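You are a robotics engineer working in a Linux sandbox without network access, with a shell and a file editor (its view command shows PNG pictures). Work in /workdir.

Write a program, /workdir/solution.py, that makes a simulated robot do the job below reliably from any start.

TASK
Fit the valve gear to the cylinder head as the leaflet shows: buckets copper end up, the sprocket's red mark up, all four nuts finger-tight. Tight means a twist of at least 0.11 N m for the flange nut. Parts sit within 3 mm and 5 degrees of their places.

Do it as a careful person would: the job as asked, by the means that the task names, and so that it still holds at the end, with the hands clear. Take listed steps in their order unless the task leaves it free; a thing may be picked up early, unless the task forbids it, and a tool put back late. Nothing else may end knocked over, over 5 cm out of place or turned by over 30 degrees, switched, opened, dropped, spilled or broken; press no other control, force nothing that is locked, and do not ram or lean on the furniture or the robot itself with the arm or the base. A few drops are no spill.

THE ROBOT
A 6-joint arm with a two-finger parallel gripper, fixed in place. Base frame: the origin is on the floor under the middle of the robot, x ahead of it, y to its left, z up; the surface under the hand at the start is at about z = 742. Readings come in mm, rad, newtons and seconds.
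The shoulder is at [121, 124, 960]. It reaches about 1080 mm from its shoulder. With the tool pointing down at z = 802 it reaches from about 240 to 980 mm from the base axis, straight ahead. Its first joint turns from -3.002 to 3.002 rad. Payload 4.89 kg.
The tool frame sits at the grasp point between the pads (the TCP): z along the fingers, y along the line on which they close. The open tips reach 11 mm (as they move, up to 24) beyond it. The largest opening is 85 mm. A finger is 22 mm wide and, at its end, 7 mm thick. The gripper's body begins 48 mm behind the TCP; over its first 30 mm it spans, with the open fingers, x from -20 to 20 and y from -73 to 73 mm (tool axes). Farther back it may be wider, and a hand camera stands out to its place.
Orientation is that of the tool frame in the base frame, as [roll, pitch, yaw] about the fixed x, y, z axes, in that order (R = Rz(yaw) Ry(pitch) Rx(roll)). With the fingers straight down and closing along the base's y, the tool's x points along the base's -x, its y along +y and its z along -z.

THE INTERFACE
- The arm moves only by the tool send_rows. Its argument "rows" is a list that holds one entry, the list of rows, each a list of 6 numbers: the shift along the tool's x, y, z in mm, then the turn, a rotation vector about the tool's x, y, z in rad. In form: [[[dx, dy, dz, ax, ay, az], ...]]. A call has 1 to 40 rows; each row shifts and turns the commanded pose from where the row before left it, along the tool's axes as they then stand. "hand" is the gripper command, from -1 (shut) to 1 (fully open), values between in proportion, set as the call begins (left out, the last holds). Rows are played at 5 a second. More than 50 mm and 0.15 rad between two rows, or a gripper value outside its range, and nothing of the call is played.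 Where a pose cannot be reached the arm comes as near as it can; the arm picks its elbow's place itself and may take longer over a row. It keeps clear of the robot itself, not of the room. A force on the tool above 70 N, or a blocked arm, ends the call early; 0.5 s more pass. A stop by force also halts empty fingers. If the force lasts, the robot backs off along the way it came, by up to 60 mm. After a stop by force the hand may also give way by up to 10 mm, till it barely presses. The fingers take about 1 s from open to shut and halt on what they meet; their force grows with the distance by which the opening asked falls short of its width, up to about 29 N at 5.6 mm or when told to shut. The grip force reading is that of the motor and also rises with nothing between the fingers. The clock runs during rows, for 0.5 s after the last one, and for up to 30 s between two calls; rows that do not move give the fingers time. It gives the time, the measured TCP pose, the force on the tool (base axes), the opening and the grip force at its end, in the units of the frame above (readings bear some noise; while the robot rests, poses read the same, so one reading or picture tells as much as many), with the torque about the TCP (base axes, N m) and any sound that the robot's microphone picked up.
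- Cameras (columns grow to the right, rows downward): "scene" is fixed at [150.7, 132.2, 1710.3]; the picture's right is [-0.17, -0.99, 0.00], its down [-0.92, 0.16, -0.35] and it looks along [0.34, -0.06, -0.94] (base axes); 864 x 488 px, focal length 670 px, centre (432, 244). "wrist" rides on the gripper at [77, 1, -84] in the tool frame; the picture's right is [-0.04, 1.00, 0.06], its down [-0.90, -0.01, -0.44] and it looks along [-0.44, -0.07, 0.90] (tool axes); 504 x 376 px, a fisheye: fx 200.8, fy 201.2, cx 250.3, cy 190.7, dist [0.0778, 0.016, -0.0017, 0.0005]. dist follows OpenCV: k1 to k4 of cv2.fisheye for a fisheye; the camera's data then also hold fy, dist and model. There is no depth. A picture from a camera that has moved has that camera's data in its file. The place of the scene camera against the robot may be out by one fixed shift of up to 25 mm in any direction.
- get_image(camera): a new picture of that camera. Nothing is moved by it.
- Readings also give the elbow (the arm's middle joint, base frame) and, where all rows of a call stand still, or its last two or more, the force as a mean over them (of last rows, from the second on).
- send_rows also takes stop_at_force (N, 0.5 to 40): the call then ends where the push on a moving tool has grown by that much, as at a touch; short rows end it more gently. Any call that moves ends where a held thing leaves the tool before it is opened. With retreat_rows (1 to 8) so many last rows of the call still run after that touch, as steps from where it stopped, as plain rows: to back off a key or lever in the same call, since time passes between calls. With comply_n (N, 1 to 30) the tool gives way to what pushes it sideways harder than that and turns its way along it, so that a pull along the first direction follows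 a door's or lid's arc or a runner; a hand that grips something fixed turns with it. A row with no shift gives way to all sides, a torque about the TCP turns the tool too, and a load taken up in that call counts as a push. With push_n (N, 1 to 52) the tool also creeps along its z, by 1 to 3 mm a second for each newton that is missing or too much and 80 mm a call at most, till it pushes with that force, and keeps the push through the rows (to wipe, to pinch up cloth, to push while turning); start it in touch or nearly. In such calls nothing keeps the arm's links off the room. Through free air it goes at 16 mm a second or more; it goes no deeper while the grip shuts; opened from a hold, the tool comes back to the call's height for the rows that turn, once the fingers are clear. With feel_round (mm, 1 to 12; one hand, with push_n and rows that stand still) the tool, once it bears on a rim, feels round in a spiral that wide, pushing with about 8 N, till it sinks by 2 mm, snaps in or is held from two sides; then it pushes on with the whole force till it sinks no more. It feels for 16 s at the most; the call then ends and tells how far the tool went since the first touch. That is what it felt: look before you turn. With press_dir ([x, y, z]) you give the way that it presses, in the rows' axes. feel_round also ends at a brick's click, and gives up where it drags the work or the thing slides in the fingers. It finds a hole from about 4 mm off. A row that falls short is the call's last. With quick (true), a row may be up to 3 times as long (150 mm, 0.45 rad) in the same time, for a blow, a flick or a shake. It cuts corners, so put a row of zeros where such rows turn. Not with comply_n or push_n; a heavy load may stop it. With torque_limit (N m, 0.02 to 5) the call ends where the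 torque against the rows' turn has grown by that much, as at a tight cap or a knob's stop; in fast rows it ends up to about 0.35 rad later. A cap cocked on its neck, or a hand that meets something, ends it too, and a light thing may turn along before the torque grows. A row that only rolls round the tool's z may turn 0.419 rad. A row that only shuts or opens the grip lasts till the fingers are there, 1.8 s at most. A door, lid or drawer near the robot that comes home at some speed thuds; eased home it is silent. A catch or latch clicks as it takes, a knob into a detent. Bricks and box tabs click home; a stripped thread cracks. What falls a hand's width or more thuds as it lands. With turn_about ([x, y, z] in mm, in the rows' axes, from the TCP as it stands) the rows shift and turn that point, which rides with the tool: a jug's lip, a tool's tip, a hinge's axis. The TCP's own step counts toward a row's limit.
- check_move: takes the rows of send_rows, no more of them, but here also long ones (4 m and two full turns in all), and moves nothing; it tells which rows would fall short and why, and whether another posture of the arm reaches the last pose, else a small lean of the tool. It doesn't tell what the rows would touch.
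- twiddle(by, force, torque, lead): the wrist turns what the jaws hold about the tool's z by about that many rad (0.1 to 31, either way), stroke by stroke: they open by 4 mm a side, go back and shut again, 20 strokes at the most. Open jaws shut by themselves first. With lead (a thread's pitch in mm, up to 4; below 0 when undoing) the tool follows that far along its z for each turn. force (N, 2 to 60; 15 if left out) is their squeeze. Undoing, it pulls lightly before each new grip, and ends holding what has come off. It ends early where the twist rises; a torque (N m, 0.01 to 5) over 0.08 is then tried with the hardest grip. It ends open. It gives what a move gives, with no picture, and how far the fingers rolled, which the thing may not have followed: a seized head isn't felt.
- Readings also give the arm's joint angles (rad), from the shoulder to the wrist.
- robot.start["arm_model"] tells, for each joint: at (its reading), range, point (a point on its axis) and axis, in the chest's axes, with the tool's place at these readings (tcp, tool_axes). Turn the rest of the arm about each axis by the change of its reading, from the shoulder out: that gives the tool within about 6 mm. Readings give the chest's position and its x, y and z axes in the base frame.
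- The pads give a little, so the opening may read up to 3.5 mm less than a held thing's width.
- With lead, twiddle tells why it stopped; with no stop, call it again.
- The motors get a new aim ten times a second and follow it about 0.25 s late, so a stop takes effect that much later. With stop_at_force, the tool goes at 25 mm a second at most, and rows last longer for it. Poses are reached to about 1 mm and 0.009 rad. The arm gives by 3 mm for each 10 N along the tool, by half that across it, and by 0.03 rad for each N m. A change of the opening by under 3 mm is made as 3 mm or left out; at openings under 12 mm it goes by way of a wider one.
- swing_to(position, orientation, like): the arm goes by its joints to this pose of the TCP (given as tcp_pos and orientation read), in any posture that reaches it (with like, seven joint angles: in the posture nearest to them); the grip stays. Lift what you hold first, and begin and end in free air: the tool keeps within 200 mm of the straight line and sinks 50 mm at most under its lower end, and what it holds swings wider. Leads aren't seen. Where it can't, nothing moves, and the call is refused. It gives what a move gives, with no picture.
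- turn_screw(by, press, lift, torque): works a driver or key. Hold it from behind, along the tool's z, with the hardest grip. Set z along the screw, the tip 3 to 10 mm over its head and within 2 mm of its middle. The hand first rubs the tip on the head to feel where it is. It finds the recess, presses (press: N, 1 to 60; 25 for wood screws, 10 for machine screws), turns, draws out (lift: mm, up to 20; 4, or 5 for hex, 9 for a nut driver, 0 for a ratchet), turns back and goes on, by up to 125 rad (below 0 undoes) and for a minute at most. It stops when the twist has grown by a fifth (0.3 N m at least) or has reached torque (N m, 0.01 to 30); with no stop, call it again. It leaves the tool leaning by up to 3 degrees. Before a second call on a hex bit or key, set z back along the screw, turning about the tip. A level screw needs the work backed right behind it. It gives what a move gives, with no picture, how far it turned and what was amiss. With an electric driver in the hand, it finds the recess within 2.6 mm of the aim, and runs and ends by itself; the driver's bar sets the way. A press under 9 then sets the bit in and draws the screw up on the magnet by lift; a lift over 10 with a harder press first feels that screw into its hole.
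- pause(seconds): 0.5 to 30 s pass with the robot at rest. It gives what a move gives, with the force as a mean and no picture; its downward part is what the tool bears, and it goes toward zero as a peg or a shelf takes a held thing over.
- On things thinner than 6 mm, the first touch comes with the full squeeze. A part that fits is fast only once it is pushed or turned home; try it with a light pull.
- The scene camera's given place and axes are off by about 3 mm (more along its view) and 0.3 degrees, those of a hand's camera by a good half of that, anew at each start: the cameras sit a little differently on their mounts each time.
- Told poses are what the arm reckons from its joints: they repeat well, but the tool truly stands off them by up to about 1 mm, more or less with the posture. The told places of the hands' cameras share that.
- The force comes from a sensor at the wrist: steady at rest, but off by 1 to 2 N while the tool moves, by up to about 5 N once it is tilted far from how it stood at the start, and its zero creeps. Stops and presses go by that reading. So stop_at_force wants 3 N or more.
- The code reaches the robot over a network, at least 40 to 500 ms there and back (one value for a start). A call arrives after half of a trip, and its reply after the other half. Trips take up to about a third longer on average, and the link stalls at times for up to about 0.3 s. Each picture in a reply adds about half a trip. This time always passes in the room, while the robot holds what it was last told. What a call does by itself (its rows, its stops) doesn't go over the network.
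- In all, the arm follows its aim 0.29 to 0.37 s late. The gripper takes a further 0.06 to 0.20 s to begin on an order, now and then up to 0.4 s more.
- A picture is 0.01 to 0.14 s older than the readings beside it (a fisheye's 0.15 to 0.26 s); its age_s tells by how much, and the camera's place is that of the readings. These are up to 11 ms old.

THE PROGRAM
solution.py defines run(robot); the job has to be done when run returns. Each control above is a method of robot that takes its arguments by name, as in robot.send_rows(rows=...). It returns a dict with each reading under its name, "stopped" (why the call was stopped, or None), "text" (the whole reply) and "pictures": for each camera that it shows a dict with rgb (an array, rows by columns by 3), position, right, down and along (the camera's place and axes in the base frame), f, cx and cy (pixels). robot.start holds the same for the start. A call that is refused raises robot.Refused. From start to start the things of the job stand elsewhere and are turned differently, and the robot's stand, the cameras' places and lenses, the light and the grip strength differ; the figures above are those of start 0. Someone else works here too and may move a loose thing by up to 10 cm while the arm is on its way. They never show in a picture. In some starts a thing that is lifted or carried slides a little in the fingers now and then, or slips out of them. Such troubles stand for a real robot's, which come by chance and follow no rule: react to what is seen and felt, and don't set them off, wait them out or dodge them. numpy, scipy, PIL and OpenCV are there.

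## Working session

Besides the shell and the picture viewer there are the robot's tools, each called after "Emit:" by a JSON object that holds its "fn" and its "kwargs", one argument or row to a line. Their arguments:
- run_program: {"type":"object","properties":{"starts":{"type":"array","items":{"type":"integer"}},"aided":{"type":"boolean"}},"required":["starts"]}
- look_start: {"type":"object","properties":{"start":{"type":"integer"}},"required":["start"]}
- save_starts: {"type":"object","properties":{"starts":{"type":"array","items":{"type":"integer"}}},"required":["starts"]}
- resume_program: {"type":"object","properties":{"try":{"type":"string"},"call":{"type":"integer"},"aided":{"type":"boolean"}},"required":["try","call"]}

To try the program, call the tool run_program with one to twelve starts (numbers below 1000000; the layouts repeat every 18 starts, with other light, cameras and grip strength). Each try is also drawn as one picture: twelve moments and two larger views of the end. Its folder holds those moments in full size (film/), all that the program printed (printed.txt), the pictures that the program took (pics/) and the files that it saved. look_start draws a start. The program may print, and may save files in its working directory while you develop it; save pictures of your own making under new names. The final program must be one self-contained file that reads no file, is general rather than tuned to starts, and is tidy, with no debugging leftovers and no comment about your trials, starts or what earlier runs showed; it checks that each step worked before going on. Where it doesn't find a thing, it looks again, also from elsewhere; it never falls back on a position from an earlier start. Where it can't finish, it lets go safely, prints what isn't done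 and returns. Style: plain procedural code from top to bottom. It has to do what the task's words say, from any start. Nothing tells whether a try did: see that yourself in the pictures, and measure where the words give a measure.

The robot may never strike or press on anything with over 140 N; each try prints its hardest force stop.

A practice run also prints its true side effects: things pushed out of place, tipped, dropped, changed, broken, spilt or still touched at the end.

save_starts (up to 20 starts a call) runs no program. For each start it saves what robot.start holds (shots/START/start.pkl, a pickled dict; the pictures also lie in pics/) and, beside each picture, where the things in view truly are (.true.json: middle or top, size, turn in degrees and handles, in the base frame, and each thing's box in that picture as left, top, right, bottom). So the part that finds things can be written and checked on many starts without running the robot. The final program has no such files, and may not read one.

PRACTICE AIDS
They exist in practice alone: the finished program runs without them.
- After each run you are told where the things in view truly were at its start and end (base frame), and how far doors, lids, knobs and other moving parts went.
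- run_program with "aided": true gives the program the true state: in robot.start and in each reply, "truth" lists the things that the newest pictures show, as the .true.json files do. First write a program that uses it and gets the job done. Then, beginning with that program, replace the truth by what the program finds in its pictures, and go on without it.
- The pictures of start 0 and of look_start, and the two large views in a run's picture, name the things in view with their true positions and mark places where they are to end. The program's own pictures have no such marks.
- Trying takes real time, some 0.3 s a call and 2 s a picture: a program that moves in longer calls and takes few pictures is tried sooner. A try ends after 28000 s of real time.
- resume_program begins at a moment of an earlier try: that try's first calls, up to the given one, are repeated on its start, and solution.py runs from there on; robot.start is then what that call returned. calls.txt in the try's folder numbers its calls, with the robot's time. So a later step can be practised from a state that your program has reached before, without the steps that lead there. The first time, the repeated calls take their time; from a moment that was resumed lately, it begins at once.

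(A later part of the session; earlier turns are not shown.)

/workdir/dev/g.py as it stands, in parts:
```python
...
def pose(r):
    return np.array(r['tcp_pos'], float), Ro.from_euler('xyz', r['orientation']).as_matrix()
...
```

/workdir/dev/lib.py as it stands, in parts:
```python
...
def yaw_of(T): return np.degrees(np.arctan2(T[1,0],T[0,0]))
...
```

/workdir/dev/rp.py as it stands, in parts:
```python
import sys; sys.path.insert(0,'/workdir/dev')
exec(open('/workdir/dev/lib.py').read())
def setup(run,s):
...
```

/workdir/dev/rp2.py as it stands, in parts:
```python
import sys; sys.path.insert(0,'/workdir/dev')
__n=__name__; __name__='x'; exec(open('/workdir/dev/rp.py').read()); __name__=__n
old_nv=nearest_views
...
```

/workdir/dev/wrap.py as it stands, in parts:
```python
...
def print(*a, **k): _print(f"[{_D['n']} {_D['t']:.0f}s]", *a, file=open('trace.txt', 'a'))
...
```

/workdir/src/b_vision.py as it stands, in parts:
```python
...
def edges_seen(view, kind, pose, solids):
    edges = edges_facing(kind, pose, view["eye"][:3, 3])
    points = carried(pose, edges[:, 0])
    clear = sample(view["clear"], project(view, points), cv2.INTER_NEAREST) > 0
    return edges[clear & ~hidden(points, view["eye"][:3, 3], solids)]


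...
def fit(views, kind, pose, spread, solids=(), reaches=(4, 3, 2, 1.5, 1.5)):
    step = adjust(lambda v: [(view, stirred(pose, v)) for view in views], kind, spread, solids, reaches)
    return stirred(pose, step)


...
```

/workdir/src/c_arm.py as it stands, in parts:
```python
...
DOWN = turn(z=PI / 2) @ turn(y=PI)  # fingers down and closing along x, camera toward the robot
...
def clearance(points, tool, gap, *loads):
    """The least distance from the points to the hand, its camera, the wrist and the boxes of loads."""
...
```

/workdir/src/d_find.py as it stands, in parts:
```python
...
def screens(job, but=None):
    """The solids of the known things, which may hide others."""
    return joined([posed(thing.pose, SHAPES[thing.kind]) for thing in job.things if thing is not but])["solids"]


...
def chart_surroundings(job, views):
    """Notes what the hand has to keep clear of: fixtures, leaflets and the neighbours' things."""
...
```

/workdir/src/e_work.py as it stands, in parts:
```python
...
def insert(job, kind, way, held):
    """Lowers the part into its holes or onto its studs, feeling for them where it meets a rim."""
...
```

Emit:
{"fn": "run_program", "kwargs": {
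  "starts": [212,213,214,215,216,217,218,219,220,221,222,224]
}}

```text
start 212: the program ran to its end; ended at 1399 s after 384 calls; force stops 0; side effects: none; picture: runs/032_start212/film.png
truly, at the start (base frame, mm): tappet bucket middle [466.0, -191.0, 754.0], turned -120.0 degrees; tappet bucket middle [223.0, -539.0, 754.0], turned 115.0 degrees; tappet bucket middle [528.0, -286.0, 754.0], turned -162.0 degrees; tappet bucket middle [452.0, -467.0, 754.0], turned -132.0 degrees; camshaft middle [211.0, -308.0, 759.0], turned 49.0 degrees; bearing cap middle [342.0, -588.0, 749.0], turned -10.0 degrees; bearing cap middle [189.0, -506.0, 749.0], turned -36.0 degrees; oil pipe middle [401.0, -201.0, 773.0], turned -136.0 degrees; flange nut middle [46.0, -513.0, 747.0], turned -60.0 degrees; flange nut middle [124.0, -423.0, 747.0], turned -145.0 degrees; flange nut middle [175.0, -593.0, 747.0], turned 52.0 degrees; flange nut middle [82.0, -483.0, 747.0], turned -115.0 degrees; filter cover middle [-98.0, -627.0, 775.0], turned -126.0 degrees; scrap tray middle [40.0, -718.0, 755.0], turned -121.0 degrees
truly, at the end (base frame, mm): tappet bucket middle [300.0, -499.0, 788.0], turned 135.0 degrees; tappet bucket middle [373.0, -430.0, 788.0], turned 55.0 degrees; tappet bucket middle [408.0, -395.0, 788.0], turned 107.0 degrees; tappet bucket middle [336.0, -465.0, 788.0], turned 140.0 degrees; camshaft middle [347.0, -454.0, 814.0], turned -136.0 degrees; bearing cap middle [390.0, -413.0, 823.0], turned 44.0 degrees; bearing cap middle [319.0, -482.0, 823.0], turned 44.0 degrees; oil pipe middle [385.0, -479.0, 807.0], turned -136.0 degrees; flange nut middle [302.0, -465.0, 839.0], turned -16.0 degrees; flange nut middle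 [335.0, -499.0, 839.0], turned -87.0 degrees; flange nut middle [374.0, -395.0, 839.0], turned 100.0 degrees; flange nut middle [407.0, -430.0, 839.0], turned -89.0 degrees; valve gear leaflet middle [572.0, -603.0, 873.0], turned -139.0 degrees
Trying again: the nut is not where it was
The valve gear is fitted.

start 213: the program ran to its end; ended at 1320 s after 340 calls; force stops 0; side effects: none; picture: runs/032_start213/film.png
truly, at the start (base frame, mm): tappet bucket middle [587.0, -355.0, 745.0], turned -109.0 degrees; tappet bucket middle [531.0, -180.0, 745.0], turned -137.0 degrees; tappet bucket middle [706.0, -264.0, 745.0], turned -48.0 degrees; tappet bucket middle [629.0, -416.0, 745.0], turned -31.0 degrees; camshaft middle [354.0, -358.0, 765.0], turned -132.0 degrees; bearing cap middle [295.0, -545.0, 740.0], turned 25.0 degrees; bearing cap middle [407.0, -810.0, 740.0], turned 90.0 degrees; oil pipe middle [488.0, -222.0, 764.0], turned -132.0 degrees; flange nut middle [152.0, -518.0, 738.0], turned 158.0 degrees; flange nut middle [377.0, -428.0, 738.0], turned 86.0 degrees; flange nut middle [147.0, -575.0, 738.0], turned -158.0 degrees; flange nut middle [234.0, -523.0, 738.0], turned -156.0 degrees; large yellow gear middle [611.0, -213.0, 738.0], turned -85.0 degrees; valve gear leaflet middle [635.0, -633.0, 864.0], turned -127.0 degrees; pillar nut middle [757.0, -253.0, 738.0], turned -146.0 degrees
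truly, at the end (base frame, mm): camshaft middle [453.0, -480.0, 805.0], turned -132.0 degrees; bearing cap middle [494.0, -434.0, 814.0], turned 49.0 degrees; bearing cap middle [427.0, -509.0, 814.0], turned 48.0 degrees; oil pipe middle [493.0, -501.0, 798.0], turned -132.0 degrees; flange nut middle [512.0, -450.0, 830.0], turned -144.0 degrees; flange nut middle [445.0, -525.0, 830.0], turned 73.0 degrees; flange nut middle [476.0, -418.0, 830.0], turned -103.0 degrees; flange nut middle [409.0, -493.0, 830.0], turned -116.0 degrees; valve gear leaflet middle [635.0, -633.0, 864.0], turned -127.0 degrees
The valve gear is fitted.

start 214: the program ran to its end; ended at 1367 s after 369 calls; force stops 0; side effects: none; picture: runs/032_start214/film.png
truly, at the start (base frame, mm): tappet bucket middle [614.0, -199.0, 745.0], turned -65.0 degrees; tappet bucket middle [435.0, -152.0, 745.0], turned 46.0 degrees; tappet bucket middle [567.0, -56.0, 745.0], turned -53.0 degrees; tappet bucket middle [557.0, -225.0, 745.0], turned -171.0 degrees; camshaft middle [262.0, -222.0, 751.0], turned 35.0 degrees; bearing cap middle [301.0, -484.0, 741.0], turned 49.0 degrees; bearing cap middle [415.0, -643.0, 741.0], turned -170.0 degrees; oil pipe middle [473.0, -93.0, 765.0], turned -131.0 degrees; flange nut middle [441.0, -238.0, 739.0], turned -74.0 degrees; flange nut middle [526.0, -379.0, 739.0], turned 119.0 degrees; flange nut middle [337.0, -436.0, 739.0], turned -66.0 degrees; flange nut middle [234.0, -451.0, 739.0], turned -159.0 degrees; valve gear leaflet middle [626.0, -486.0, 865.0], turned -131.0 degrees; scrap tray middle [200.0, -558.0, 747.0], turned -128.0 degrees; filter cover middle [39.0, -560.0, 767.0], turned -147.0 degrees
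truly, at the end (base frame, mm): tappet bucket middle [430.0, -360.0, 779.0], turned -161.0 degrees; tappet bucket middle [496.0, -285.0, 779.0], turned 105.0 degrees; camshaft middle [439.0, -350.0, 806.0], turned -131.0 degrees; bearing cap middle [480.0, -305.0, 815.0], turned 49.0 degrees; bearing cap middle [414.0, -380.0, 815.0], turned 48.0 degrees; oil pipe middle [480.0, -370.0, 799.0], turned 49.0 degrees; flange nut middle [432.0, -395.0, 831.0], turned -82.0 degrees; flange nut middle [462.0, -288.0, 831.0], turned 108.0 degrees; flange nut middle [498.0, -320.0, 831.0], turned -143.0 degrees; flange nut middle [396.0, -364.0, 831.0], turned -132.0 degrees; valve gear leaflet middle [630.0, -485.0, 865.0], turned -131.0 degrees; scrap tray middle [200.0, -558.0, 747.0], turned -128.0 degrees
The valve gear is fitted.

start 215: the program ran to its end; ended at 1494 s after 410 calls; force stops 0; side effects: none; picture: runs/032_start215/film.png
truly, at the start (base frame, mm): tappet bucket middle [522.0, -190.0, 750.0], turned -129.0 degrees; tappet bucket middle [509.0, -299.0, 750.0], turned -109.0 degrees; tappet bucket middle [629.0, -242.0, 750.0], turned -161.0 degrees; tappet bucket middle [653.0, -295.0, 750.0], turned 63.0 degrees; camshaft middle [338.0, -327.0, 770.0], turned -132.0 degrees; bearing cap middle [296.0, -582.0, 745.0], turned 36.0 degrees; bearing cap middle [215.0, -516.0, 745.0], turned -156.0 degrees; oil pipe middle [473.0, -191.0, 769.0], turned -132.0 degrees; flange nut middle [512.0, -523.0, 743.0], turned -37.0 degrees; flange nut middle [222.0, -615.0, 743.0], turned -96.0 degrees; flange nut middle [443.0, -604.0, 743.0], turned -60.0 degrees; flange nut middle [388.0, -633.0, 743.0], turned -97.0 degrees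; filter cover middle [47.0, -690.0, 771.0], turned -164.0 degrees; scrap tray middle [208.0, -716.0, 751.0], turned -113.0 degrees; sealing collar middle [-105.0, -737.0, 741.0], turned -100.0 degrees
truly, at the end (base frame, mm): tappet bucket middle [494.0, -384.0, 784.0], turned 127.0 degrees; tappet bucket middle [427.0, -459.0, 784.0], turned -143.0 degrees; tappet bucket middle [461.0, -422.0, 784.0], turned 107.0 degrees; tappet bucket middle [395.0, -496.0, 784.0], turned -31.0 degrees; camshaft middle [436.0, -449.0, 810.0], turned -132.0 degrees; bearing cap middle [478.0, -403.0, 819.0], turned 48.0 degrees; bearing cap middle [411.0, -478.0, 819.0], turned -131.0 degrees; oil pipe middle [478.0, -469.0, 803.0], turned 48.0 degrees; flange nut middle [393.0, -461.0, 835.0], turned 106.0 degrees; flange nut middle [460.0, -387.0, 835.0], turned -42.0 degrees; flange nut middle [429.0, -493.0, 835.0], turned 1.0 degrees; flange nut middle [496.0, -419.0, 835.0], turned -87.0 degrees; valve gear leaflet middle [636.0, -616.0, 869.0], turned -137.0 degrees; scrap tray middle [208.0, -716.0, 751.0], turned -113.0 degrees
Trying again: the bucket is not where it was
The valve gear is fitted.

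start 216: the program ran to its end; ended at 1438 s after 363 calls; force stops 0; side effects: none; picture: runs/032_start216/film.png
truly, at the start (base frame, mm): tappet bucket middle [509.0, 284.0, 753.0], turned -87.0 degrees; tappet bucket middle [339.0, 176.0, 753.0], turned 149.0 degrees; tappet bucket middle [642.0, 319.0, 753.0], turned 133.0 degrees; tappet bucket middle [405.0, 224.0, 753.0], turned -165.0 degrees; camshaft middle [260.0, 168.0, 758.0], turned -79.0 degrees; bearing cap middle [342.0, -166.0, 748.0], turned 178.0 degrees; bearing cap middle [533.0, -149.0, 748.0], turned -120.0 degrees; oil pipe middle [337.0, 257.0, 772.0], turned -84.0 degrees; flange nut middle [464.0, -211.0, 746.0], turned -178.0 degrees; flange nut middle [382.0, 32.0, 746.0], turned 95.0 degrees; flange nut middle [519.0, -83.0, 746.0], turned 90.0 degrees; flange nut middle [360.0, -50.0, 746.0], turned 104.0 degrees; large yellow gear middle [428.0, 395.0, 746.0], turned -53.0 degrees; chain sprocket middle [439.0, 507.0, 747.0], turned -59.0 degrees; large red gear middle [313.0, 448.0, 746.0], turned -143.0 degrees; pillar nut middle [523.0, 446.0, 746.0], turned -48.0 degrees
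truly, at the end (base frame, mm): tappet bucket middle [493.0, 142.0, 787.0], turned 169.0 degrees; tappet bucket middle [499.0, 92.0, 787.0], turned 62.0 degrees; camshaft middle [502.0, 56.0, 813.0], turned -84.0 degrees; bearing cap middle [505.0, 17.0, 822.0], turned -84.0 degrees; bearing cap middle [497.0, 117.0, 822.0], turned -84.0 degrees; oil pipe middle [543.0, 72.0, 807.0], turned 96.0 degrees; flange nut middle [472.0, 115.0, 838.0], turned -149.0 degrees; flange nut middle [530.0, 20.0, 838.0], turned 83.0 degrees; flange nut middle [482.0, 15.0, 838.0], turned 11.0 degrees; flange nut middle [520.0, 119.0, 838.0], turned 144.0 degrees; valve gear leaflet middle [758.0, 54.0, 872.0], turned -100.0 degrees
The valve gear is fitted.

start 217: the program ran to its end; ended at 1349 s after 331 calls; force stops 0; side effects: none; picture: runs/032_start217/film.png
truly, at the start (base frame, mm): tappet bucket middle [573.0, -349.0, 761.0], turned -143.0 degrees; tappet bucket middle [335.0, -184.0, 761.0], turned 130.0 degrees; tappet bucket middle [655.0, -289.0, 761.0], turned 137.0 degrees; tappet bucket middle [593.0, -218.0, 761.0], turned -132.0 degrees; camshaft middle [341.0, -291.0, 781.0], turned -136.0 degrees; bearing cap middle [209.0, -469.0, 756.0], turned 27.0 degrees; bearing cap middle [308.0, -656.0, 756.0], turned -43.0 degrees; oil pipe middle [485.0, -165.0, 780.0], turned -136.0 degrees; flange nut middle [341.0, -374.0, 754.0], turned 170.0 degrees; flange nut middle [305.0, -558.0, 754.0], turned -131.0 degrees; flange nut middle [181.0, -393.0, 754.0], turned -137.0 degrees; flange nut middle [473.0, -502.0, 754.0], turned -151.0 degrees; large yellow gear middle [622.0, -135.0, 754.0], turned 173.0 degrees; pillar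 nut middle [758.0, -194.0, 754.0], turned -144.0 degrees; valve gear leaflet middle [646.0, -552.0, 880.0], turned -132.0 degrees; chain sprocket middle [743.0, -94.0, 755.0], turned -77.0 degrees
truly, at the end (base frame, mm): camshaft middle [431.0, -419.0, 821.0], turned -136.0 degrees; bearing cap middle [403.0, -446.0, 830.0], turned 44.0 degrees; bearing cap middle [475.0, -377.0, 830.0], turned 44.0 degrees; oil pipe middle [470.0, -443.0, 814.0], turned 44.0 degrees; flange nut middle [492.0, -394.0, 846.0], turned 150.0 degrees; flange nut middle [458.0, -360.0, 846.0], turned -82.0 degrees; flange nut middle [420.0, -464.0, 846.0], turned -105.0 degrees; flange nut middle [386.0, -429.0, 846.0], turned 9.0 degrees; valve gear leaflet middle [646.0, -552.0, 880.0], turned -132.0 degrees; scrap tray middle [173.0, -622.0, 762.0], turned -130.0 degrees
The valve gear is fitted.

start 218: the program ran to its end; ended at 1829 s after 584 calls; force stops 0; side effects: none; picture: runs/032_start218/film.png
truly, at the start (base frame, mm): tappet bucket middle [485.0, -223.0, 756.0], turned 45.0 degrees; tappet bucket middle [399.0, -334.0, 756.0], turned -99.0 degrees; tappet bucket middle [628.0, -433.0, 756.0], turned -95.0 degrees; tappet bucket middle [514.0, -376.0, 756.0], turned -119.0 degrees; camshaft middle [180.0, -456.0, 761.0], turned 57.0 degrees; bearing cap middle [450.0, -617.0, 751.0], turned 147.0 degrees; bearing cap middle [139.0, -600.0, 751.0], turned 104.0 degrees; oil pipe middle [439.0, -274.0, 775.0], turned -142.0 degrees; flange nut middle [140.0, -654.0, 749.0], turned -75.0 degrees; flange nut middle [165.0, -689.0, 749.0], turned 116.0 degrees; flange nut middle [249.0, -595.0, 749.0], turned 0.0 degrees; flange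 nut middle [265.0, -687.0, 749.0], turned -104.0 degrees
truly, at the end (base frame, mm): tappet bucket middle [309.0, -560.0, 790.0], turned 15.0 degrees; tappet bucket middle [348.0, -530.0, 790.0], turned -171.0 degrees; tappet bucket middle [388.0, -499.0, 790.0], turned 175.0 degrees; tappet bucket middle [427.0, -468.0, 790.0], turned 151.0 degrees; camshaft middle [358.0, -522.0, 816.0], turned -142.0 degrees; bearing cap middle [408.0, -484.0, 825.0], turned -142.0 degrees; bearing cap middle [329.0, -546.0, 825.0], turned -141.0 degrees; oil pipe middle [395.0, -550.0, 809.0], turned -142.0 degrees; flange nut middle [422.0, -503.0, 841.0], turned -37.0 degrees; flange nut middle [314.0, -526.0, 841.0], turned 156.0 degrees; flange nut middle [343.0, -564.0, 841.0], turned -97.0 degrees; flange nut middle [392.0, -465.0, 841.0], turned -87.0 degrees; valve gear leaflet middle [546.0, -735.0, 875.0], turned -132.0 degrees; scrap tray middle [92.0, -740.0, 757.0], turned -141.0 degrees
Trying again: stopped in row 5: the held thing left the tool; the commanded pose is now the measured one
Trying again: stopped in row 5: the held thing left the tool; the commanded pose is now the measured one
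Trying again: stopped in row 5: the held thing left the tool; the commanded pose is now the measured one
The valve gear is fitted.

start 219: the program ran to its end; ended at 2087 s after 603 calls; force stops 0; side effects: none; picture: runs/032_start219/film.png
truly, at the start (base frame, mm): tappet bucket middle [466.0, -115.0, 761.0], turned -116.0 degrees; tappet bucket middle [351.0, -239.0, 761.0], turned -73.0 degrees; tappet bucket middle [568.0, -366.0, 761.0], turned 44.0 degrees; tappet bucket middle [520.0, -319.0, 761.0], turned 145.0 degrees; camshaft middle [192.0, -294.0, 769.0], turned -154.0 degrees; bearing cap middle [236.0, -490.0, 756.0], turned -119.0 degrees; bearing cap middle [167.0, -596.0, 756.0], turned -3.0 degrees; oil pipe middle [414.0, -165.0, 780.0], turned -138.0 degrees; flange nut middle [257.0, -388.0, 754.0], turned 82.0 degrees; flange nut middle [395.0, -496.0, 754.0], turned 151.0 degrees; flange nut middle [85.0, -488.0, 754.0], turned -157.0 degrees; flange nut middle [270.0, -603.0, 754.0], turned -172.0 degrees; valve gear leaflet middle [495.0, -618.0, 880.0], turned -143.0 degrees
truly, at the end (base frame, mm): tappet bucket middle [342.0, -427.0, 795.0], turned 100.0 degrees; tappet bucket middle [305.0, -461.0, 795.0], turned 153.0 degrees; tappet bucket middle [378.0, -393.0, 795.0], turned -46.0 degrees; tappet bucket middle [416.0, -360.0, 795.0], turned 50.0 degrees; camshaft middle [351.0, -418.0, 821.0], turned -138.0 degrees; bearing cap middle [323.0, -444.0, 830.0], turned -138.0 degrees; bearing cap middle [397.0, -377.0, 830.0], turned 42.0 degrees; oil pipe middle [390.0, -443.0, 814.0], turned 42.0 degrees; flange nut middle [413.0, -394.0, 846.0], turned 73.0 degrees; flange nut middle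 [381.0, -359.0, 846.0], turned -40.0 degrees; flange nut middle [339.0, -462.0, 846.0], turned -88.0 degrees; flange nut middle [307.0, -426.0, 846.0], turned -139.0 degrees; valve gear leaflet middle [495.0, -618.0, 880.0], turned -143.0 degrees
Trying again: the bucket is not where it was
Trying again: stopped in row 11: the held thing left the tool; the commanded pose is now the measured one
Trying again: stopped in row 5: the held thing left the tool; the commanded pose is now the measured one
Trying again: stopped in row 7: the held thing left the tool; the commanded pose is now the measured one
The valve gear is fitted.

start 220: the program ran to its end; ended at 1278 s after 356 calls; force stops 0; side effects: none; picture: runs/032_start220/film.png
truly, at the start (base frame, mm): tappet bucket middle [680.0, -273.0, 749.0], turned -174.0 degrees; tappet bucket middle [380.0, -365.0, 749.0], turned -113.0 degrees; tappet bucket middle [556.0, -197.0, 749.0], turned -159.0 degrees; tappet bucket middle [493.0, -212.0, 749.0], turned -146.0 degrees; camshaft middle [399.0, -251.0, 770.0], turned -128.0 degrees; bearing cap middle [652.0, -376.0, 745.0], turned -16.0 degrees; bearing cap middle [393.0, -499.0, 745.0], turned 74.0 degrees; oil pipe middle [525.0, -106.0, 769.0], turned -128.0 degrees; flange nut middle [335.0, -386.0, 743.0], turned 36.0 degrees; flange nut middle [491.0, -255.0, 743.0], turned 62.0 degrees; flange nut middle [293.0, -382.0, 743.0], turned 32.0 degrees; flange nut middle [559.0, -432.0, 743.0], turned -36.0 degrees; large yellow gear middle [637.0, -89.0, 743.0], turned -72.0 degrees; large red gear middle [667.0, 18.0, 743.0], turned -98.0 degrees
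truly, at the end (base frame, mm): tappet bucket middle [559.0, -298.0, 783.0], turned 176.0 degrees; tappet bucket middle [529.0, -337.0, 783.0], turned 95.0 degrees; camshaft middle [507.0, -365.0, 810.0], turned -128.0 degrees; bearing cap middle [544.0, -317.0, 819.0], turned 53.0 degrees; bearing cap middle [483.0, -397.0, 819.0], turned 52.0 degrees; oil pipe middle [548.0, -384.0, 803.0], turned 52.0 degrees; flange nut middle [563.0, -332.0, 835.0], turned 41.0 degrees; flange nut middle [463.0, -381.0, 835.0], turned 51.0 degrees; flange nut middle [501.0, -411.0, 835.0], turned 64.0 degrees; flange nut middle [525.0, -303.0, 835.0], turned 109.0 degrees; valve gear leaflet middle [700.0, -530.0, 869.0], turned -129.0 degrees; scrap tray middle [326.0, -663.0, 751.0], turned -119.0 degrees
The valve gear is fitted.

start 221: the program ran to its end; ended at 1362 s after 386 calls; force stops 0; side effects: none; picture: runs/032_start221/film.png
truly, at the start (base frame, mm): tappet bucket middle [637.0, -282.0, 755.0], turned -50.0 degrees; tappet bucket middle [407.0, -423.0, 755.0], turned 19.0 degrees; tappet bucket middle [766.0, -258.0, 755.0], turned 178.0 degrees; tappet bucket middle [677.0, -448.0, 755.0], turned 156.0 degrees; camshaft middle [410.0, -324.0, 776.0], turned -128.0 degrees; bearing cap middle [363.0, -547.0, 751.0], turned 38.0 degrees; bearing cap middle [555.0, -569.0, 751.0], turned 27.0 degrees; oil pipe middle [537.0, -181.0, 775.0], turned -128.0 degrees; flange nut middle [330.0, -500.0, 749.0], turned 89.0 degrees; flange nut middle [405.0, -522.0, 749.0], turned -49.0 degrees; flange nut middle [495.0, -298.0, 749.0], turned -121.0 degrees; flange nut middle [316.0, -419.0, 749.0], turned -61.0 degrees; filter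 cover middle [116.0, -651.0, 777.0], turned -87.0 degrees; scrap tray middle [293.0, -693.0, 757.0], turned -151.0 degrees
truly, at the end (base frame, mm): tappet bucket middle [508.0, -451.0, 789.0], turned -143.0 degrees; tappet bucket middle [539.0, -412.0, 789.0], turned -73.0 degrees; tappet bucket middle [477.0, -490.0, 789.0], turned 61.0 degrees; tappet bucket middle [570.0, -372.0, 789.0], turned 85.0 degrees; camshaft middle [516.0, -440.0, 815.0], turned -128.0 degrees; bearing cap middle [493.0, -471.0, 825.0], turned 52.0 degrees; bearing cap middle [555.0, -393.0, 825.0], turned 51.0 degrees; oil pipe middle [558.0, -458.0, 809.0], turned 52.0 degrees; flange nut middle [573.0, -407.0, 841.0], turned 102.0 degrees; flange nut middle [473.0, -456.0, 841.0], turned -131.0 degrees; flange nut middle [536.0, -377.0, 841.0], turned -111.0 degrees; flange nut middle [511.0, -485.0, 841.0], turned -42.0 degrees; valve gear leaflet middle [729.0, -617.0, 874.0], turned -121.0 degrees; scrap tray middle [293.0, -693.0, 757.0], turned -151.0 degrees
Trying again: stopped in row 11: the held thing left the tool; the commanded pose is now the measured one
The valve gear is fitted.

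start 222: the program ran to its end; ended at 1387 s after 410 calls; force stops 0; side effects: none; picture: runs/032_start222/film.png
truly, at the start (base frame, mm): tappet bucket middle [78.0, 602.0, 745.0], turned -82.0 degrees; tappet bucket middle [144.0, 412.0, 745.0], turned 90.0 degrees; tappet bucket middle [162.0, 668.0, 745.0], turned -119.0 degrees; tappet bucket middle [64.0, 555.0, 745.0], turned 76.0 degrees; camshaft middle [137.0, 348.0, 766.0], turned -42.0 degrees; bearing cap middle [258.0, 229.0, 741.0], turned 37.0 degrees; bearing cap middle [383.0, 212.0, 741.0], turned -104.0 degrees; oil pipe middle [1.0, 483.0, 765.0], turned -42.0 degrees; flange nut middle [259.0, 146.0, 739.0], turned -78.0 degrees; flange nut middle [234.0, 359.0, 739.0], turned 56.0 degrees; flange nut middle [350.0, 519.0, 739.0], turned 81.0 degrees; flange nut middle [403.0, 352.0, 739.0], turned -36.0 degrees; large yellow gear middle [-32.0, 663.0, 739.0], turned -56.0 degrees; large red gear middle [-128.0, 589.0, 739.0], turned -2.0 degrees; pillar nut middle [26.0, 739.0, 739.0], turned -3.0 degrees; chain sprocket middle [-78.0, 719.0, 739.0], turned -5.0 degrees
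truly, at the end (base frame, mm): camshaft middle [258.0, 448.0, 805.0], turned -42.0 degrees; bearing cap middle [287.0, 422.0, 815.0], turned 139.0 degrees; bearing cap middle [213.0, 489.0, 815.0], turned -42.0 degrees; oil pipe middle [280.0, 488.0, 799.0], turned -41.0 degrees; flange nut middle [303.0, 440.0, 831.0], turned -59.0 degrees; flange nut middle [272.0, 404.0, 831.0], turned 52.0 degrees; flange nut middle [229.0, 506.0, 831.0], turned 82.0 degrees; flange nut middle [197.0, 471.0, 831.0], turned -11.0 degrees; valve gear leaflet middle [466.0, 587.0, 864.0], turned -44.0 degrees; scrap tray middle [499.0, 258.0, 747.0], turned 18.0 degrees
Trying again: stopped in row 5: the held thing left the tool; the commanded pose is now the measured one
The valve gear is fitted.

start 224: the program ran to its end; ended at 1428 s after 368 calls; force stops 0; side effects: none; picture: runs/032_start224/film.png
truly, at the start (base frame, mm): tappet bucket middle [481.0, -308.0, 751.0], turned 110.0 degrees; tappet bucket middle [359.0, -381.0, 751.0], turned -173.0 degrees; tappet bucket middle [627.0, -275.0, 751.0], turned 31.0 degrees; tappet bucket middle [568.0, -368.0, 751.0], turned -82.0 degrees; camshaft middle [299.0, -338.0, 772.0], turned -130.0 degrees; bearing cap middle [107.0, -591.0, 747.0], turned -106.0 degrees; bearing cap middle [238.0, -546.0, 747.0], turned -136.0 degrees; oil pipe middle [430.0, -198.0, 771.0], turned -130.0 degrees; flange nut middle [253.0, -484.0, 745.0], turned -19.0 degrees; flange nut middle [120.0, -508.0, 745.0], turned -126.0 degrees; flange nut middle [274.0, -676.0, 745.0], turned -133.0 degrees; flange nut middle [403.0, -588.0, 745.0], turned -100.0 degrees; filter cover middle [7.0, -729.0, 773.0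], turned -113.0 degrees
truly, at the end (base frame, mm): tappet bucket middle [425.0, -429.0, 785.0], turned 63.0 degrees; tappet bucket middle [458.0, -390.0, 785.0], turned 97.0 degrees; tappet bucket middle [393.0, -467.0, 785.0], turned -57.0 degrees; tappet bucket middle [361.0, -505.0, 785.0], turned -162.0 degrees; camshaft middle [402.0, -456.0, 811.0], turned -130.0 degrees; bearing cap middle [442.0, -410.0, 821.0], turned -130.0 degrees; bearing cap middle [377.0, -486.0, 821.0], turned -131.0 degrees; oil pipe middle [443.0, -476.0, 805.0], turned -130.0 degrees; flange nut middle [460.0, -425.0, 837.0], turned -25.0 degrees; flange nut middle [395.0, -502.0, 837.0], turned -83.0 degrees; flange nut middle [359.0, -471.0, 837.0], turned -103.0 degrees; flange nut middle [423.0, -394.0, 837.0], turned 74.0 degrees; valve gear leaflet middle [617.0, -605.0, 870.0], turned -128.0 degrees
Trying again: the bucket is not where it was
The valve gear is fitted.
```

```bash
cd /workdir && cp solution.py final_032.py && cat > dev/ends2.py <<'E'
import sys,glob,cv2,numpy as np
rows=[]
for d in sorted(glob.glob(f'runs/{sys.argv[1]}_start*')):
    ps=sorted(glob.glob(d+'/pics/*_wrist.png'),key=lambda p:int(p.split('/')[-1].split('_')[0]))
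    for k,(x0,x1) in ((-6,(155,400)),(-5,(140,385))):
        c=cv2.resize(cv2.imread(ps[k])[125:255,x0:x1],None,fx=1.9,fy=1.9,interpolation=cv2.INTER_CUBIC)
        c=(255*np.clip(c*(115/np.median(c))/255,0,1)**0.8).astype(np.uint8)
        cv2.putText(c,d[-3:],(4,22),0,0.8,(0,255,255),2); rows.append(c)
cv2.imwrite('ends_montage2.png',np.vstack([np.hstack(rows[i:i+4]) for i in range(0,len(rows),4)]))
E
python3 dev/ends2.py 032
```

```text
(no output)
```

View /workdir/ends_montage2.png

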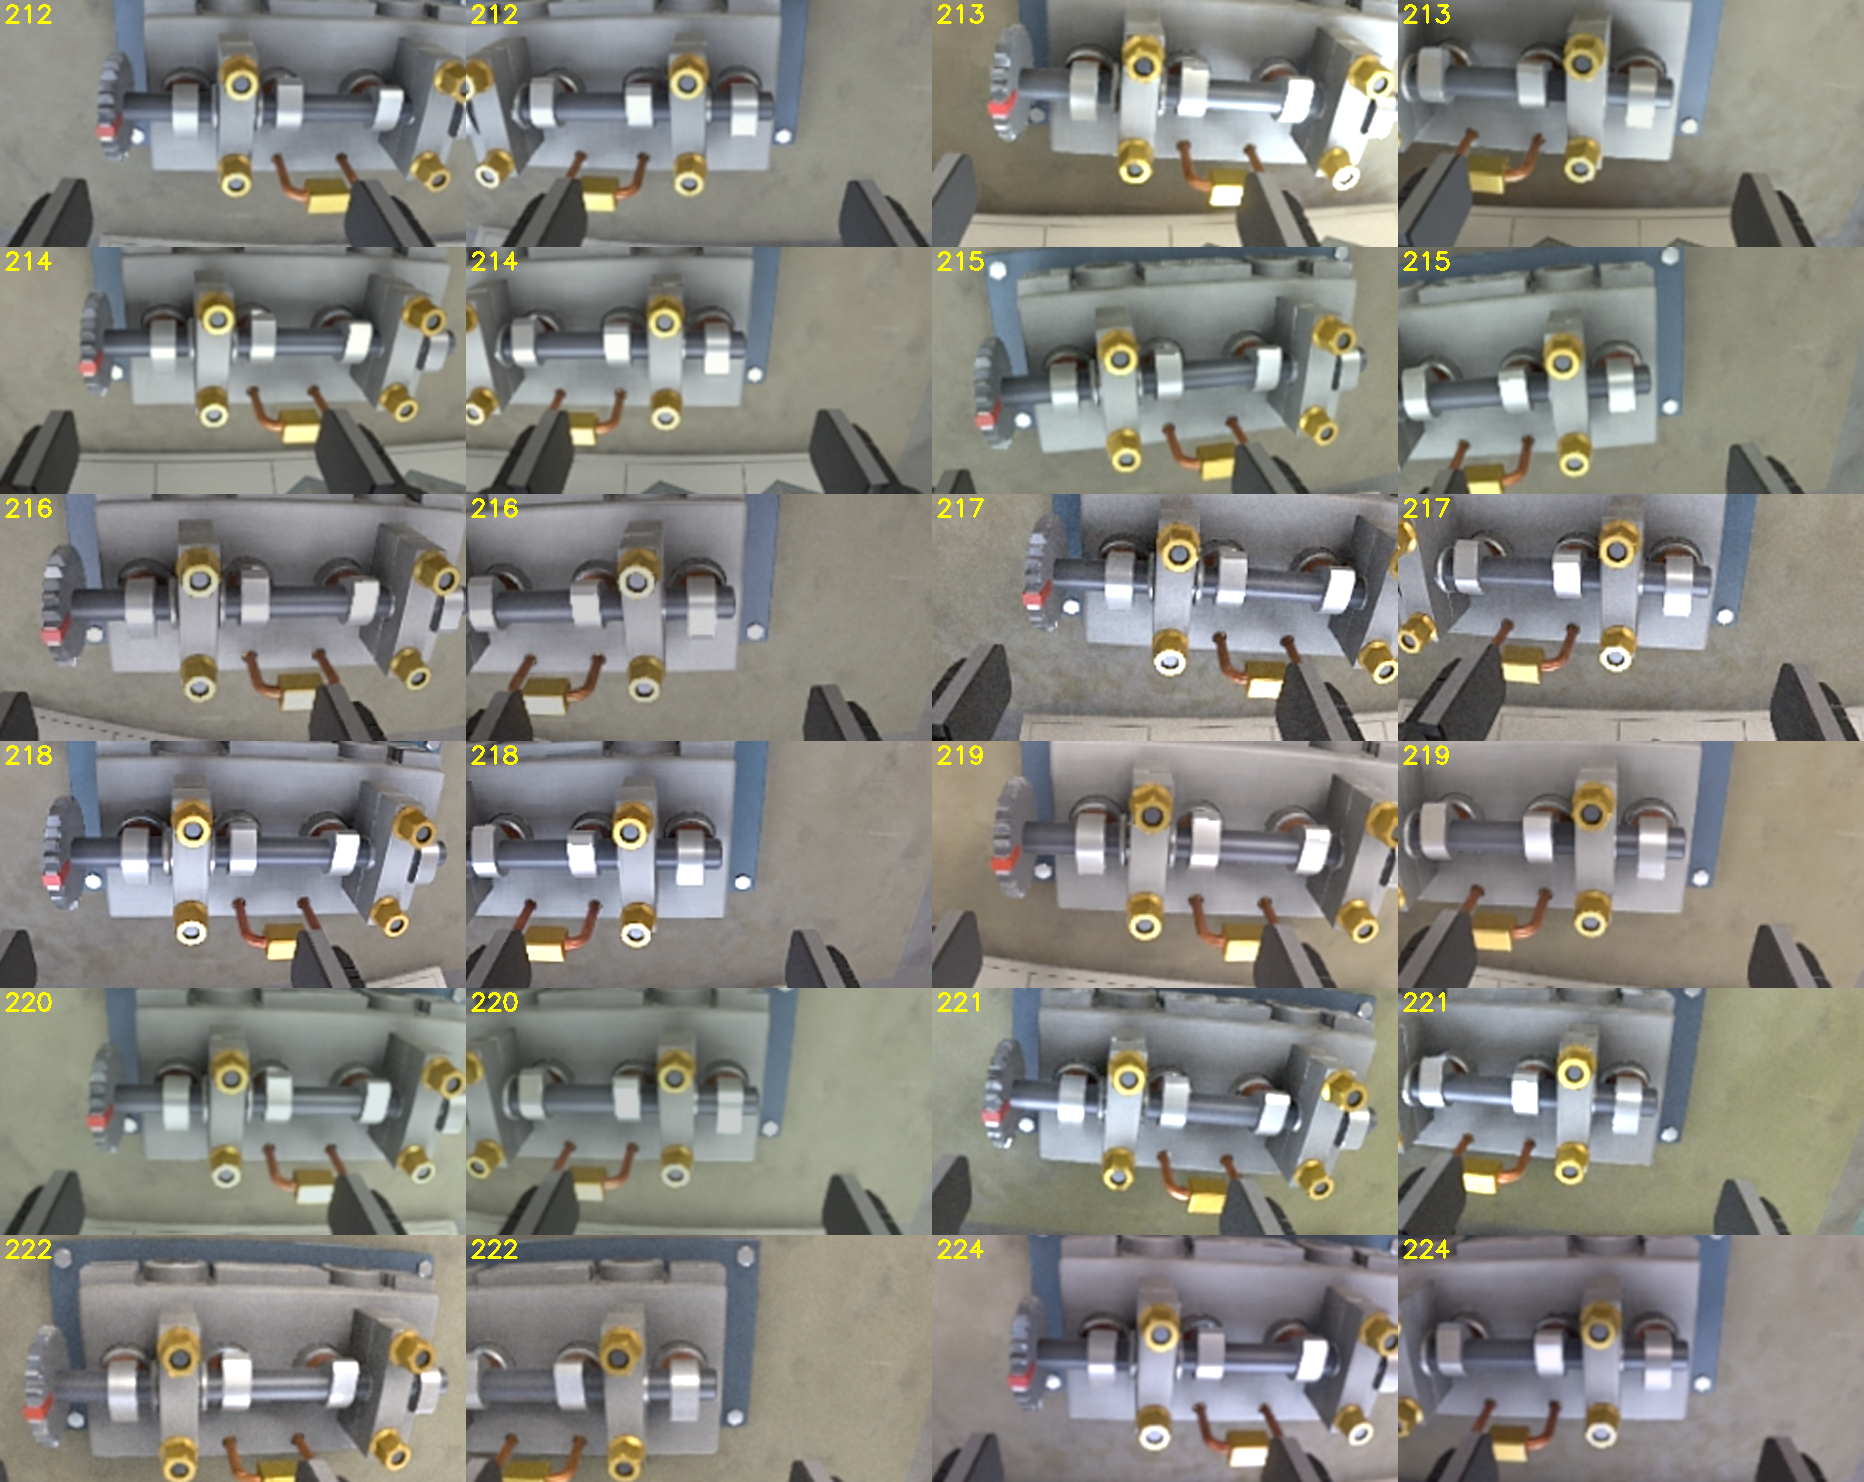

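View /workdir/runs/032_start214/film.png

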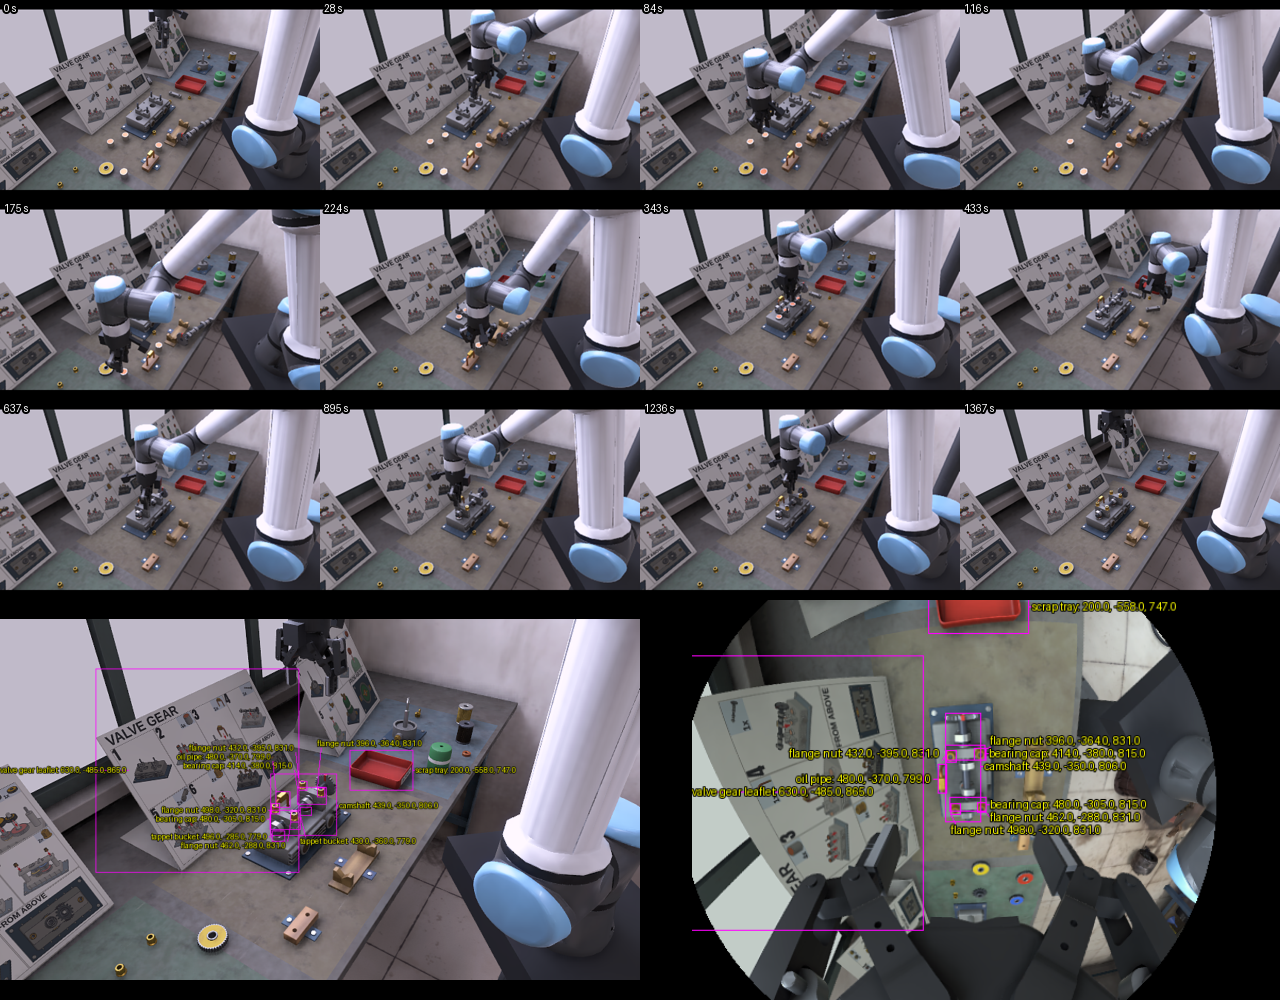

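Emit:
{"fn": "save_starts", "kwargs": {
  "starts": [214]
}}

```text
shots/214: start.pkl, pics/000_scene.true.json, pics/000_wrist.true.json
```

```bash
cd /workdir && cat > /tmp/lf.py <<'E'
import sys; sys.path.insert(0,'/workdir/dev')
__name__='x'; exec(open('/workdir/dev/rp.py').read())
fs=sorted(glob.glob('runs/032_start214/film/*.png')); ims=[cv2.imread(f,0).astype(np.float32) for f in fs]
h,w=ims[0].shape; s=w/320
r=(slice(int(58*s),int(90*s)),slice(int(52*s),int(78*s)))
for f,im in zip(fs,ims): print(f.split('/')[-1],np.round(cv2.phaseCorrelate(ims[0][r].copy(),im[r].copy())[0],2),abs(im[r]-ims[0][r]).mean().round(1))
job,V,ns=setup(32,214)
views=[V(n) for n in ns[8:17]]; chart_surroundings(job,views)
for t in job.things: print(t.kind,t.pose[:3,3],round(yaw_of(t.pose),1))
leaf=[t for t in job.things if t.kind=='leaflet' and abs(t.pose[0,3])<200][0]
T={int(l.split()[0]):l.split()[1] for l in open('runs/032_start214/calls.txt')}
pts=np.vstack(job.clutter[1:-1])
for n in ns[1:]:
    v=V(n); k=len(edges_seen(v,'leaflet',leaf.pose,screens(job,leaf)))
    p=fit([v],'leaflet',leaf.pose,[5,5,0,0,0,.03],screens(job,leaf),(6,5,4,3,2))
    print(n,T[n],v['tool'][:3,3].round(),round(yaw_of(v['tool']@inv(DOWN))),round(clearance(pts,v['tool'],35)),k,(p-leaf.pose)[:2,3].round(1) if k>120 else '')
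E
python3 /tmp/lf.py
```

```text
00_0s.png [0. 0.] 0.0
01_28s.png [-0.03 -0.1 ] 6.0
02_84s.png [-0.02 -0.11] 5.8
03_116s.png [-0.03 -0.1 ] 5.9
04_175s.png [-0.03 -0.1 ] 5.9
05_224s.png [-0.03 -0.09] 6.0
06_343s.png [-0.03 -0.11] 5.9
07_433s.png [-1.11  0.42] 17.2
08_637s.png [-1.11  0.43] 17.2
09_895s.png [-1.11  0.42] 17.3
10_1236s.png [-1.12  0.43] 17.6
11_1367s.png [-1.19  0.45] 17.5
head [0. 0. 0.] 0.0
holder [-205.21 -144.76  -51.81] -0.2
cradle [ -24.82 -155.16  -52.76] 0.0
leaflet [-547.99  172.28  -52.  ] 2.8
leaflet [-10.33 134.84 -52.  ] -0.1
leaflet [577.41 139.54 -52.  ] 10.1
6 10.2 [  1.  18. 206.] 0 20 322 [1.1 3.2]
8 14.0 [ -0.  68. 106.] 0 20 290 [4.2 3.1]
11 16.1 [ 61.  -2. 106.] -90 20 140 [-0.   3.6]
13 22.5 [ 11.  -1. 113.] -90 20 164 [-1.   3.7]
16 28.5 [-59.  -1. 106.] 90 20 149 [0.  2.6]
18 30.6 [-10.  -2. 113.] 90 20 161 [0.  2.7]
21 40.5 [  0. -62. 116.] 0 20 118 
28 50.7 [ 40. -80. 147.] 0 20 140 [0.  5.9]
31 53.2 [291. -70. 147.] 0 20 241 [-5.5  6.4]
33 55.4 [290.  80. 148.] 0 20 305 [-1.1  2. ]
36 61.4 [150. 106. 147.] 86 20 245 [ 0.2 -0.6]
38 63.5 [-30. 106. 148.] 86 20 241 [-2.2  0. ]
40 76.5 [-209.  106.  148.] 86 20 181 [ 0.3 -0. ]
43 84.0 [ 40.  90. 149.] 0 20 349 [0.4 1.8]
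45 86.0 [-230.   89.  148.] 0 20 360 [-0.9  2.2]
47 87.8 [-230.  -71.  147.] 0 20 257 [0.  5.4]
51 98.3 [-160.    5.  106.] 0 20 287 [4.2 5.2]
54 101.5 [-161.    6.   24.] 0 20 182 [6.8 6.8]
61 117.8 [-160.    6.  -12.] 0 20 25 
64 122.9 [-76.   0.  58.] -90 20 129 [-2.5  4.5]
79 157.6 [-218.   32.  105.] 15 20 288 [-1.2  3.7]
81 164.8 [-218.   32.   24.] 15 20 171 [-1.3  5.8]
86 174.9 [-218.   31.  -12.] 15 20 93 
89 178.6 [-26.  -0.  59.] -90 20 126 [-0.   4.6]
103 209.8 [-294.  -98.  106.] 15 20 173 [5.3 6.5]
106 213.4 [-294.  -98.   25.] 15 20 11 
114 231.0 [-294.  -98.  -11.] 15 20 8 
116 235.6 [24.  1. 58.] -90 20 121 [-0.   4.3]
129 265.8 [-133. -134.  106.] -45 20 60 
131 271.4 [-135. -133.   24.] -45 20 0 
136 285.6 [-135. -133.  -14.] -45 20 0 
138 304.7 [74. -1. 57.] -90 20 122 [-0.   4.2]
152 328.2 [-204. -145.  106.] 89 20 174 [-2.2  5.4]
154 333.5 [-206. -144.   58.] 90 20 123 [-3.3  7.4]
158 342.8 [-205. -144.   21.] 90 20 86 
161 346.8 [-0. 44. 88.] -90 20 199 [-5.1  2.7]
174 367.9 [  42. -219.  105.] -104 20 123 [ 7.  10.5]
177 373.9 [  43. -222.   20.] -104 20 0 
185 386.2 [  40. -219.  -17.] -104 20 0 
188 393.1 [ 5.  0. 66.] 90 20 135 [0.  3.2]
199 416.7 [110.   1.  88.] 90 20 157 [-0.   2.5]
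202 422.9 [90. 10. 92.] 0 20 189 [-9.6  5.4]
211 437.8 [111.  -0.  88.] 90 20 156 [0.  2.3]
214 464.0 [90. 10. 92.] 0 20 193 [-8.5  4.8]
217 469.1 [247. 175. 105.] 51 20 127 [ 1.2 -0.8]
219 471.9 [248. 174.   9.] 51 18 43 
225 484.4 [247. 176. -27.] 51 6 2 
228 494.6 [ 150. -140.   -6.] -45 20 0 
236 511.4 [ 150. -139.   13.] 91 20 88 
239 517.5 [ 150. -140.   12.] 5 20 0 
243 523.0 [ 150. -140.   13.] -87 20 61 
246 533.0 [ 150. -139.   11.] -173 20 0 
250 542.1 [204. -16. 106.] -1 20 245 [-2.1  8.1]
252 544.3 [203. -16.  18.] 0 20 47 
257 553.5 [203. -16. -20.] 0 20 0 
260 559.8 [-50.   1. 102.] 0 20 157 [2.5 7.4]
271 731.4 [ 150. -139.  107.] 45 20 20 
274 735.0 [ 149. -141.   16.] 45 20 0 
278 746.0 [ 149. -140.  -19.] 45 20 0 
280 751.2 [ 50.  -0. 103.] 0 20 155 [-11.2   7.2]
292 894.7 [-24.  84. 106.] 15 20 300 [-1.2  4.8]
294 929.0 [-24.  84.  12.] 15 20 196 [2.  6.6]
300 939.9 [-25.  85. -22.] 15 20 162 [6.8 5.4]
302 943.3 [-51. -24. 100.] 0 20 146 [-0.1  8. ]
321 1135.3 [143. -21. 104.] 75 20 167 [-2.7  5.2]
323 1137.2 [143. -20.  14.] 75 20 98 
327 1145.1 [143. -20. -23.] 75 20 61 
329 1147.6 [-49.  24.  99.] 0 20 176 [2.1 6.6]
347 1329.6 [222. -87. 106.] -45 20 127 [ 0.  11.1]
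349 1331.9 [221. -87.  13.] -45 20 29 
353 1344.0 [222. -88. -22.] -45 20 31 
355 1347.9 [ 51. -25. 101.] 0 20 143 [-2.1  8.4]Traceback (most recent call last):
  File "/tmp/lf.py", line 16, in <module>
    print(n,T[n],v['tool'][:3,3].round(),round(yaw_of(v['tool']@inv(DOWN))),round(clearance(pts,v['tool'],35)),k,(p-leaf.pose)[:2,3].round(1) if k>120 else '')
            ~^^^
KeyError: 372
```

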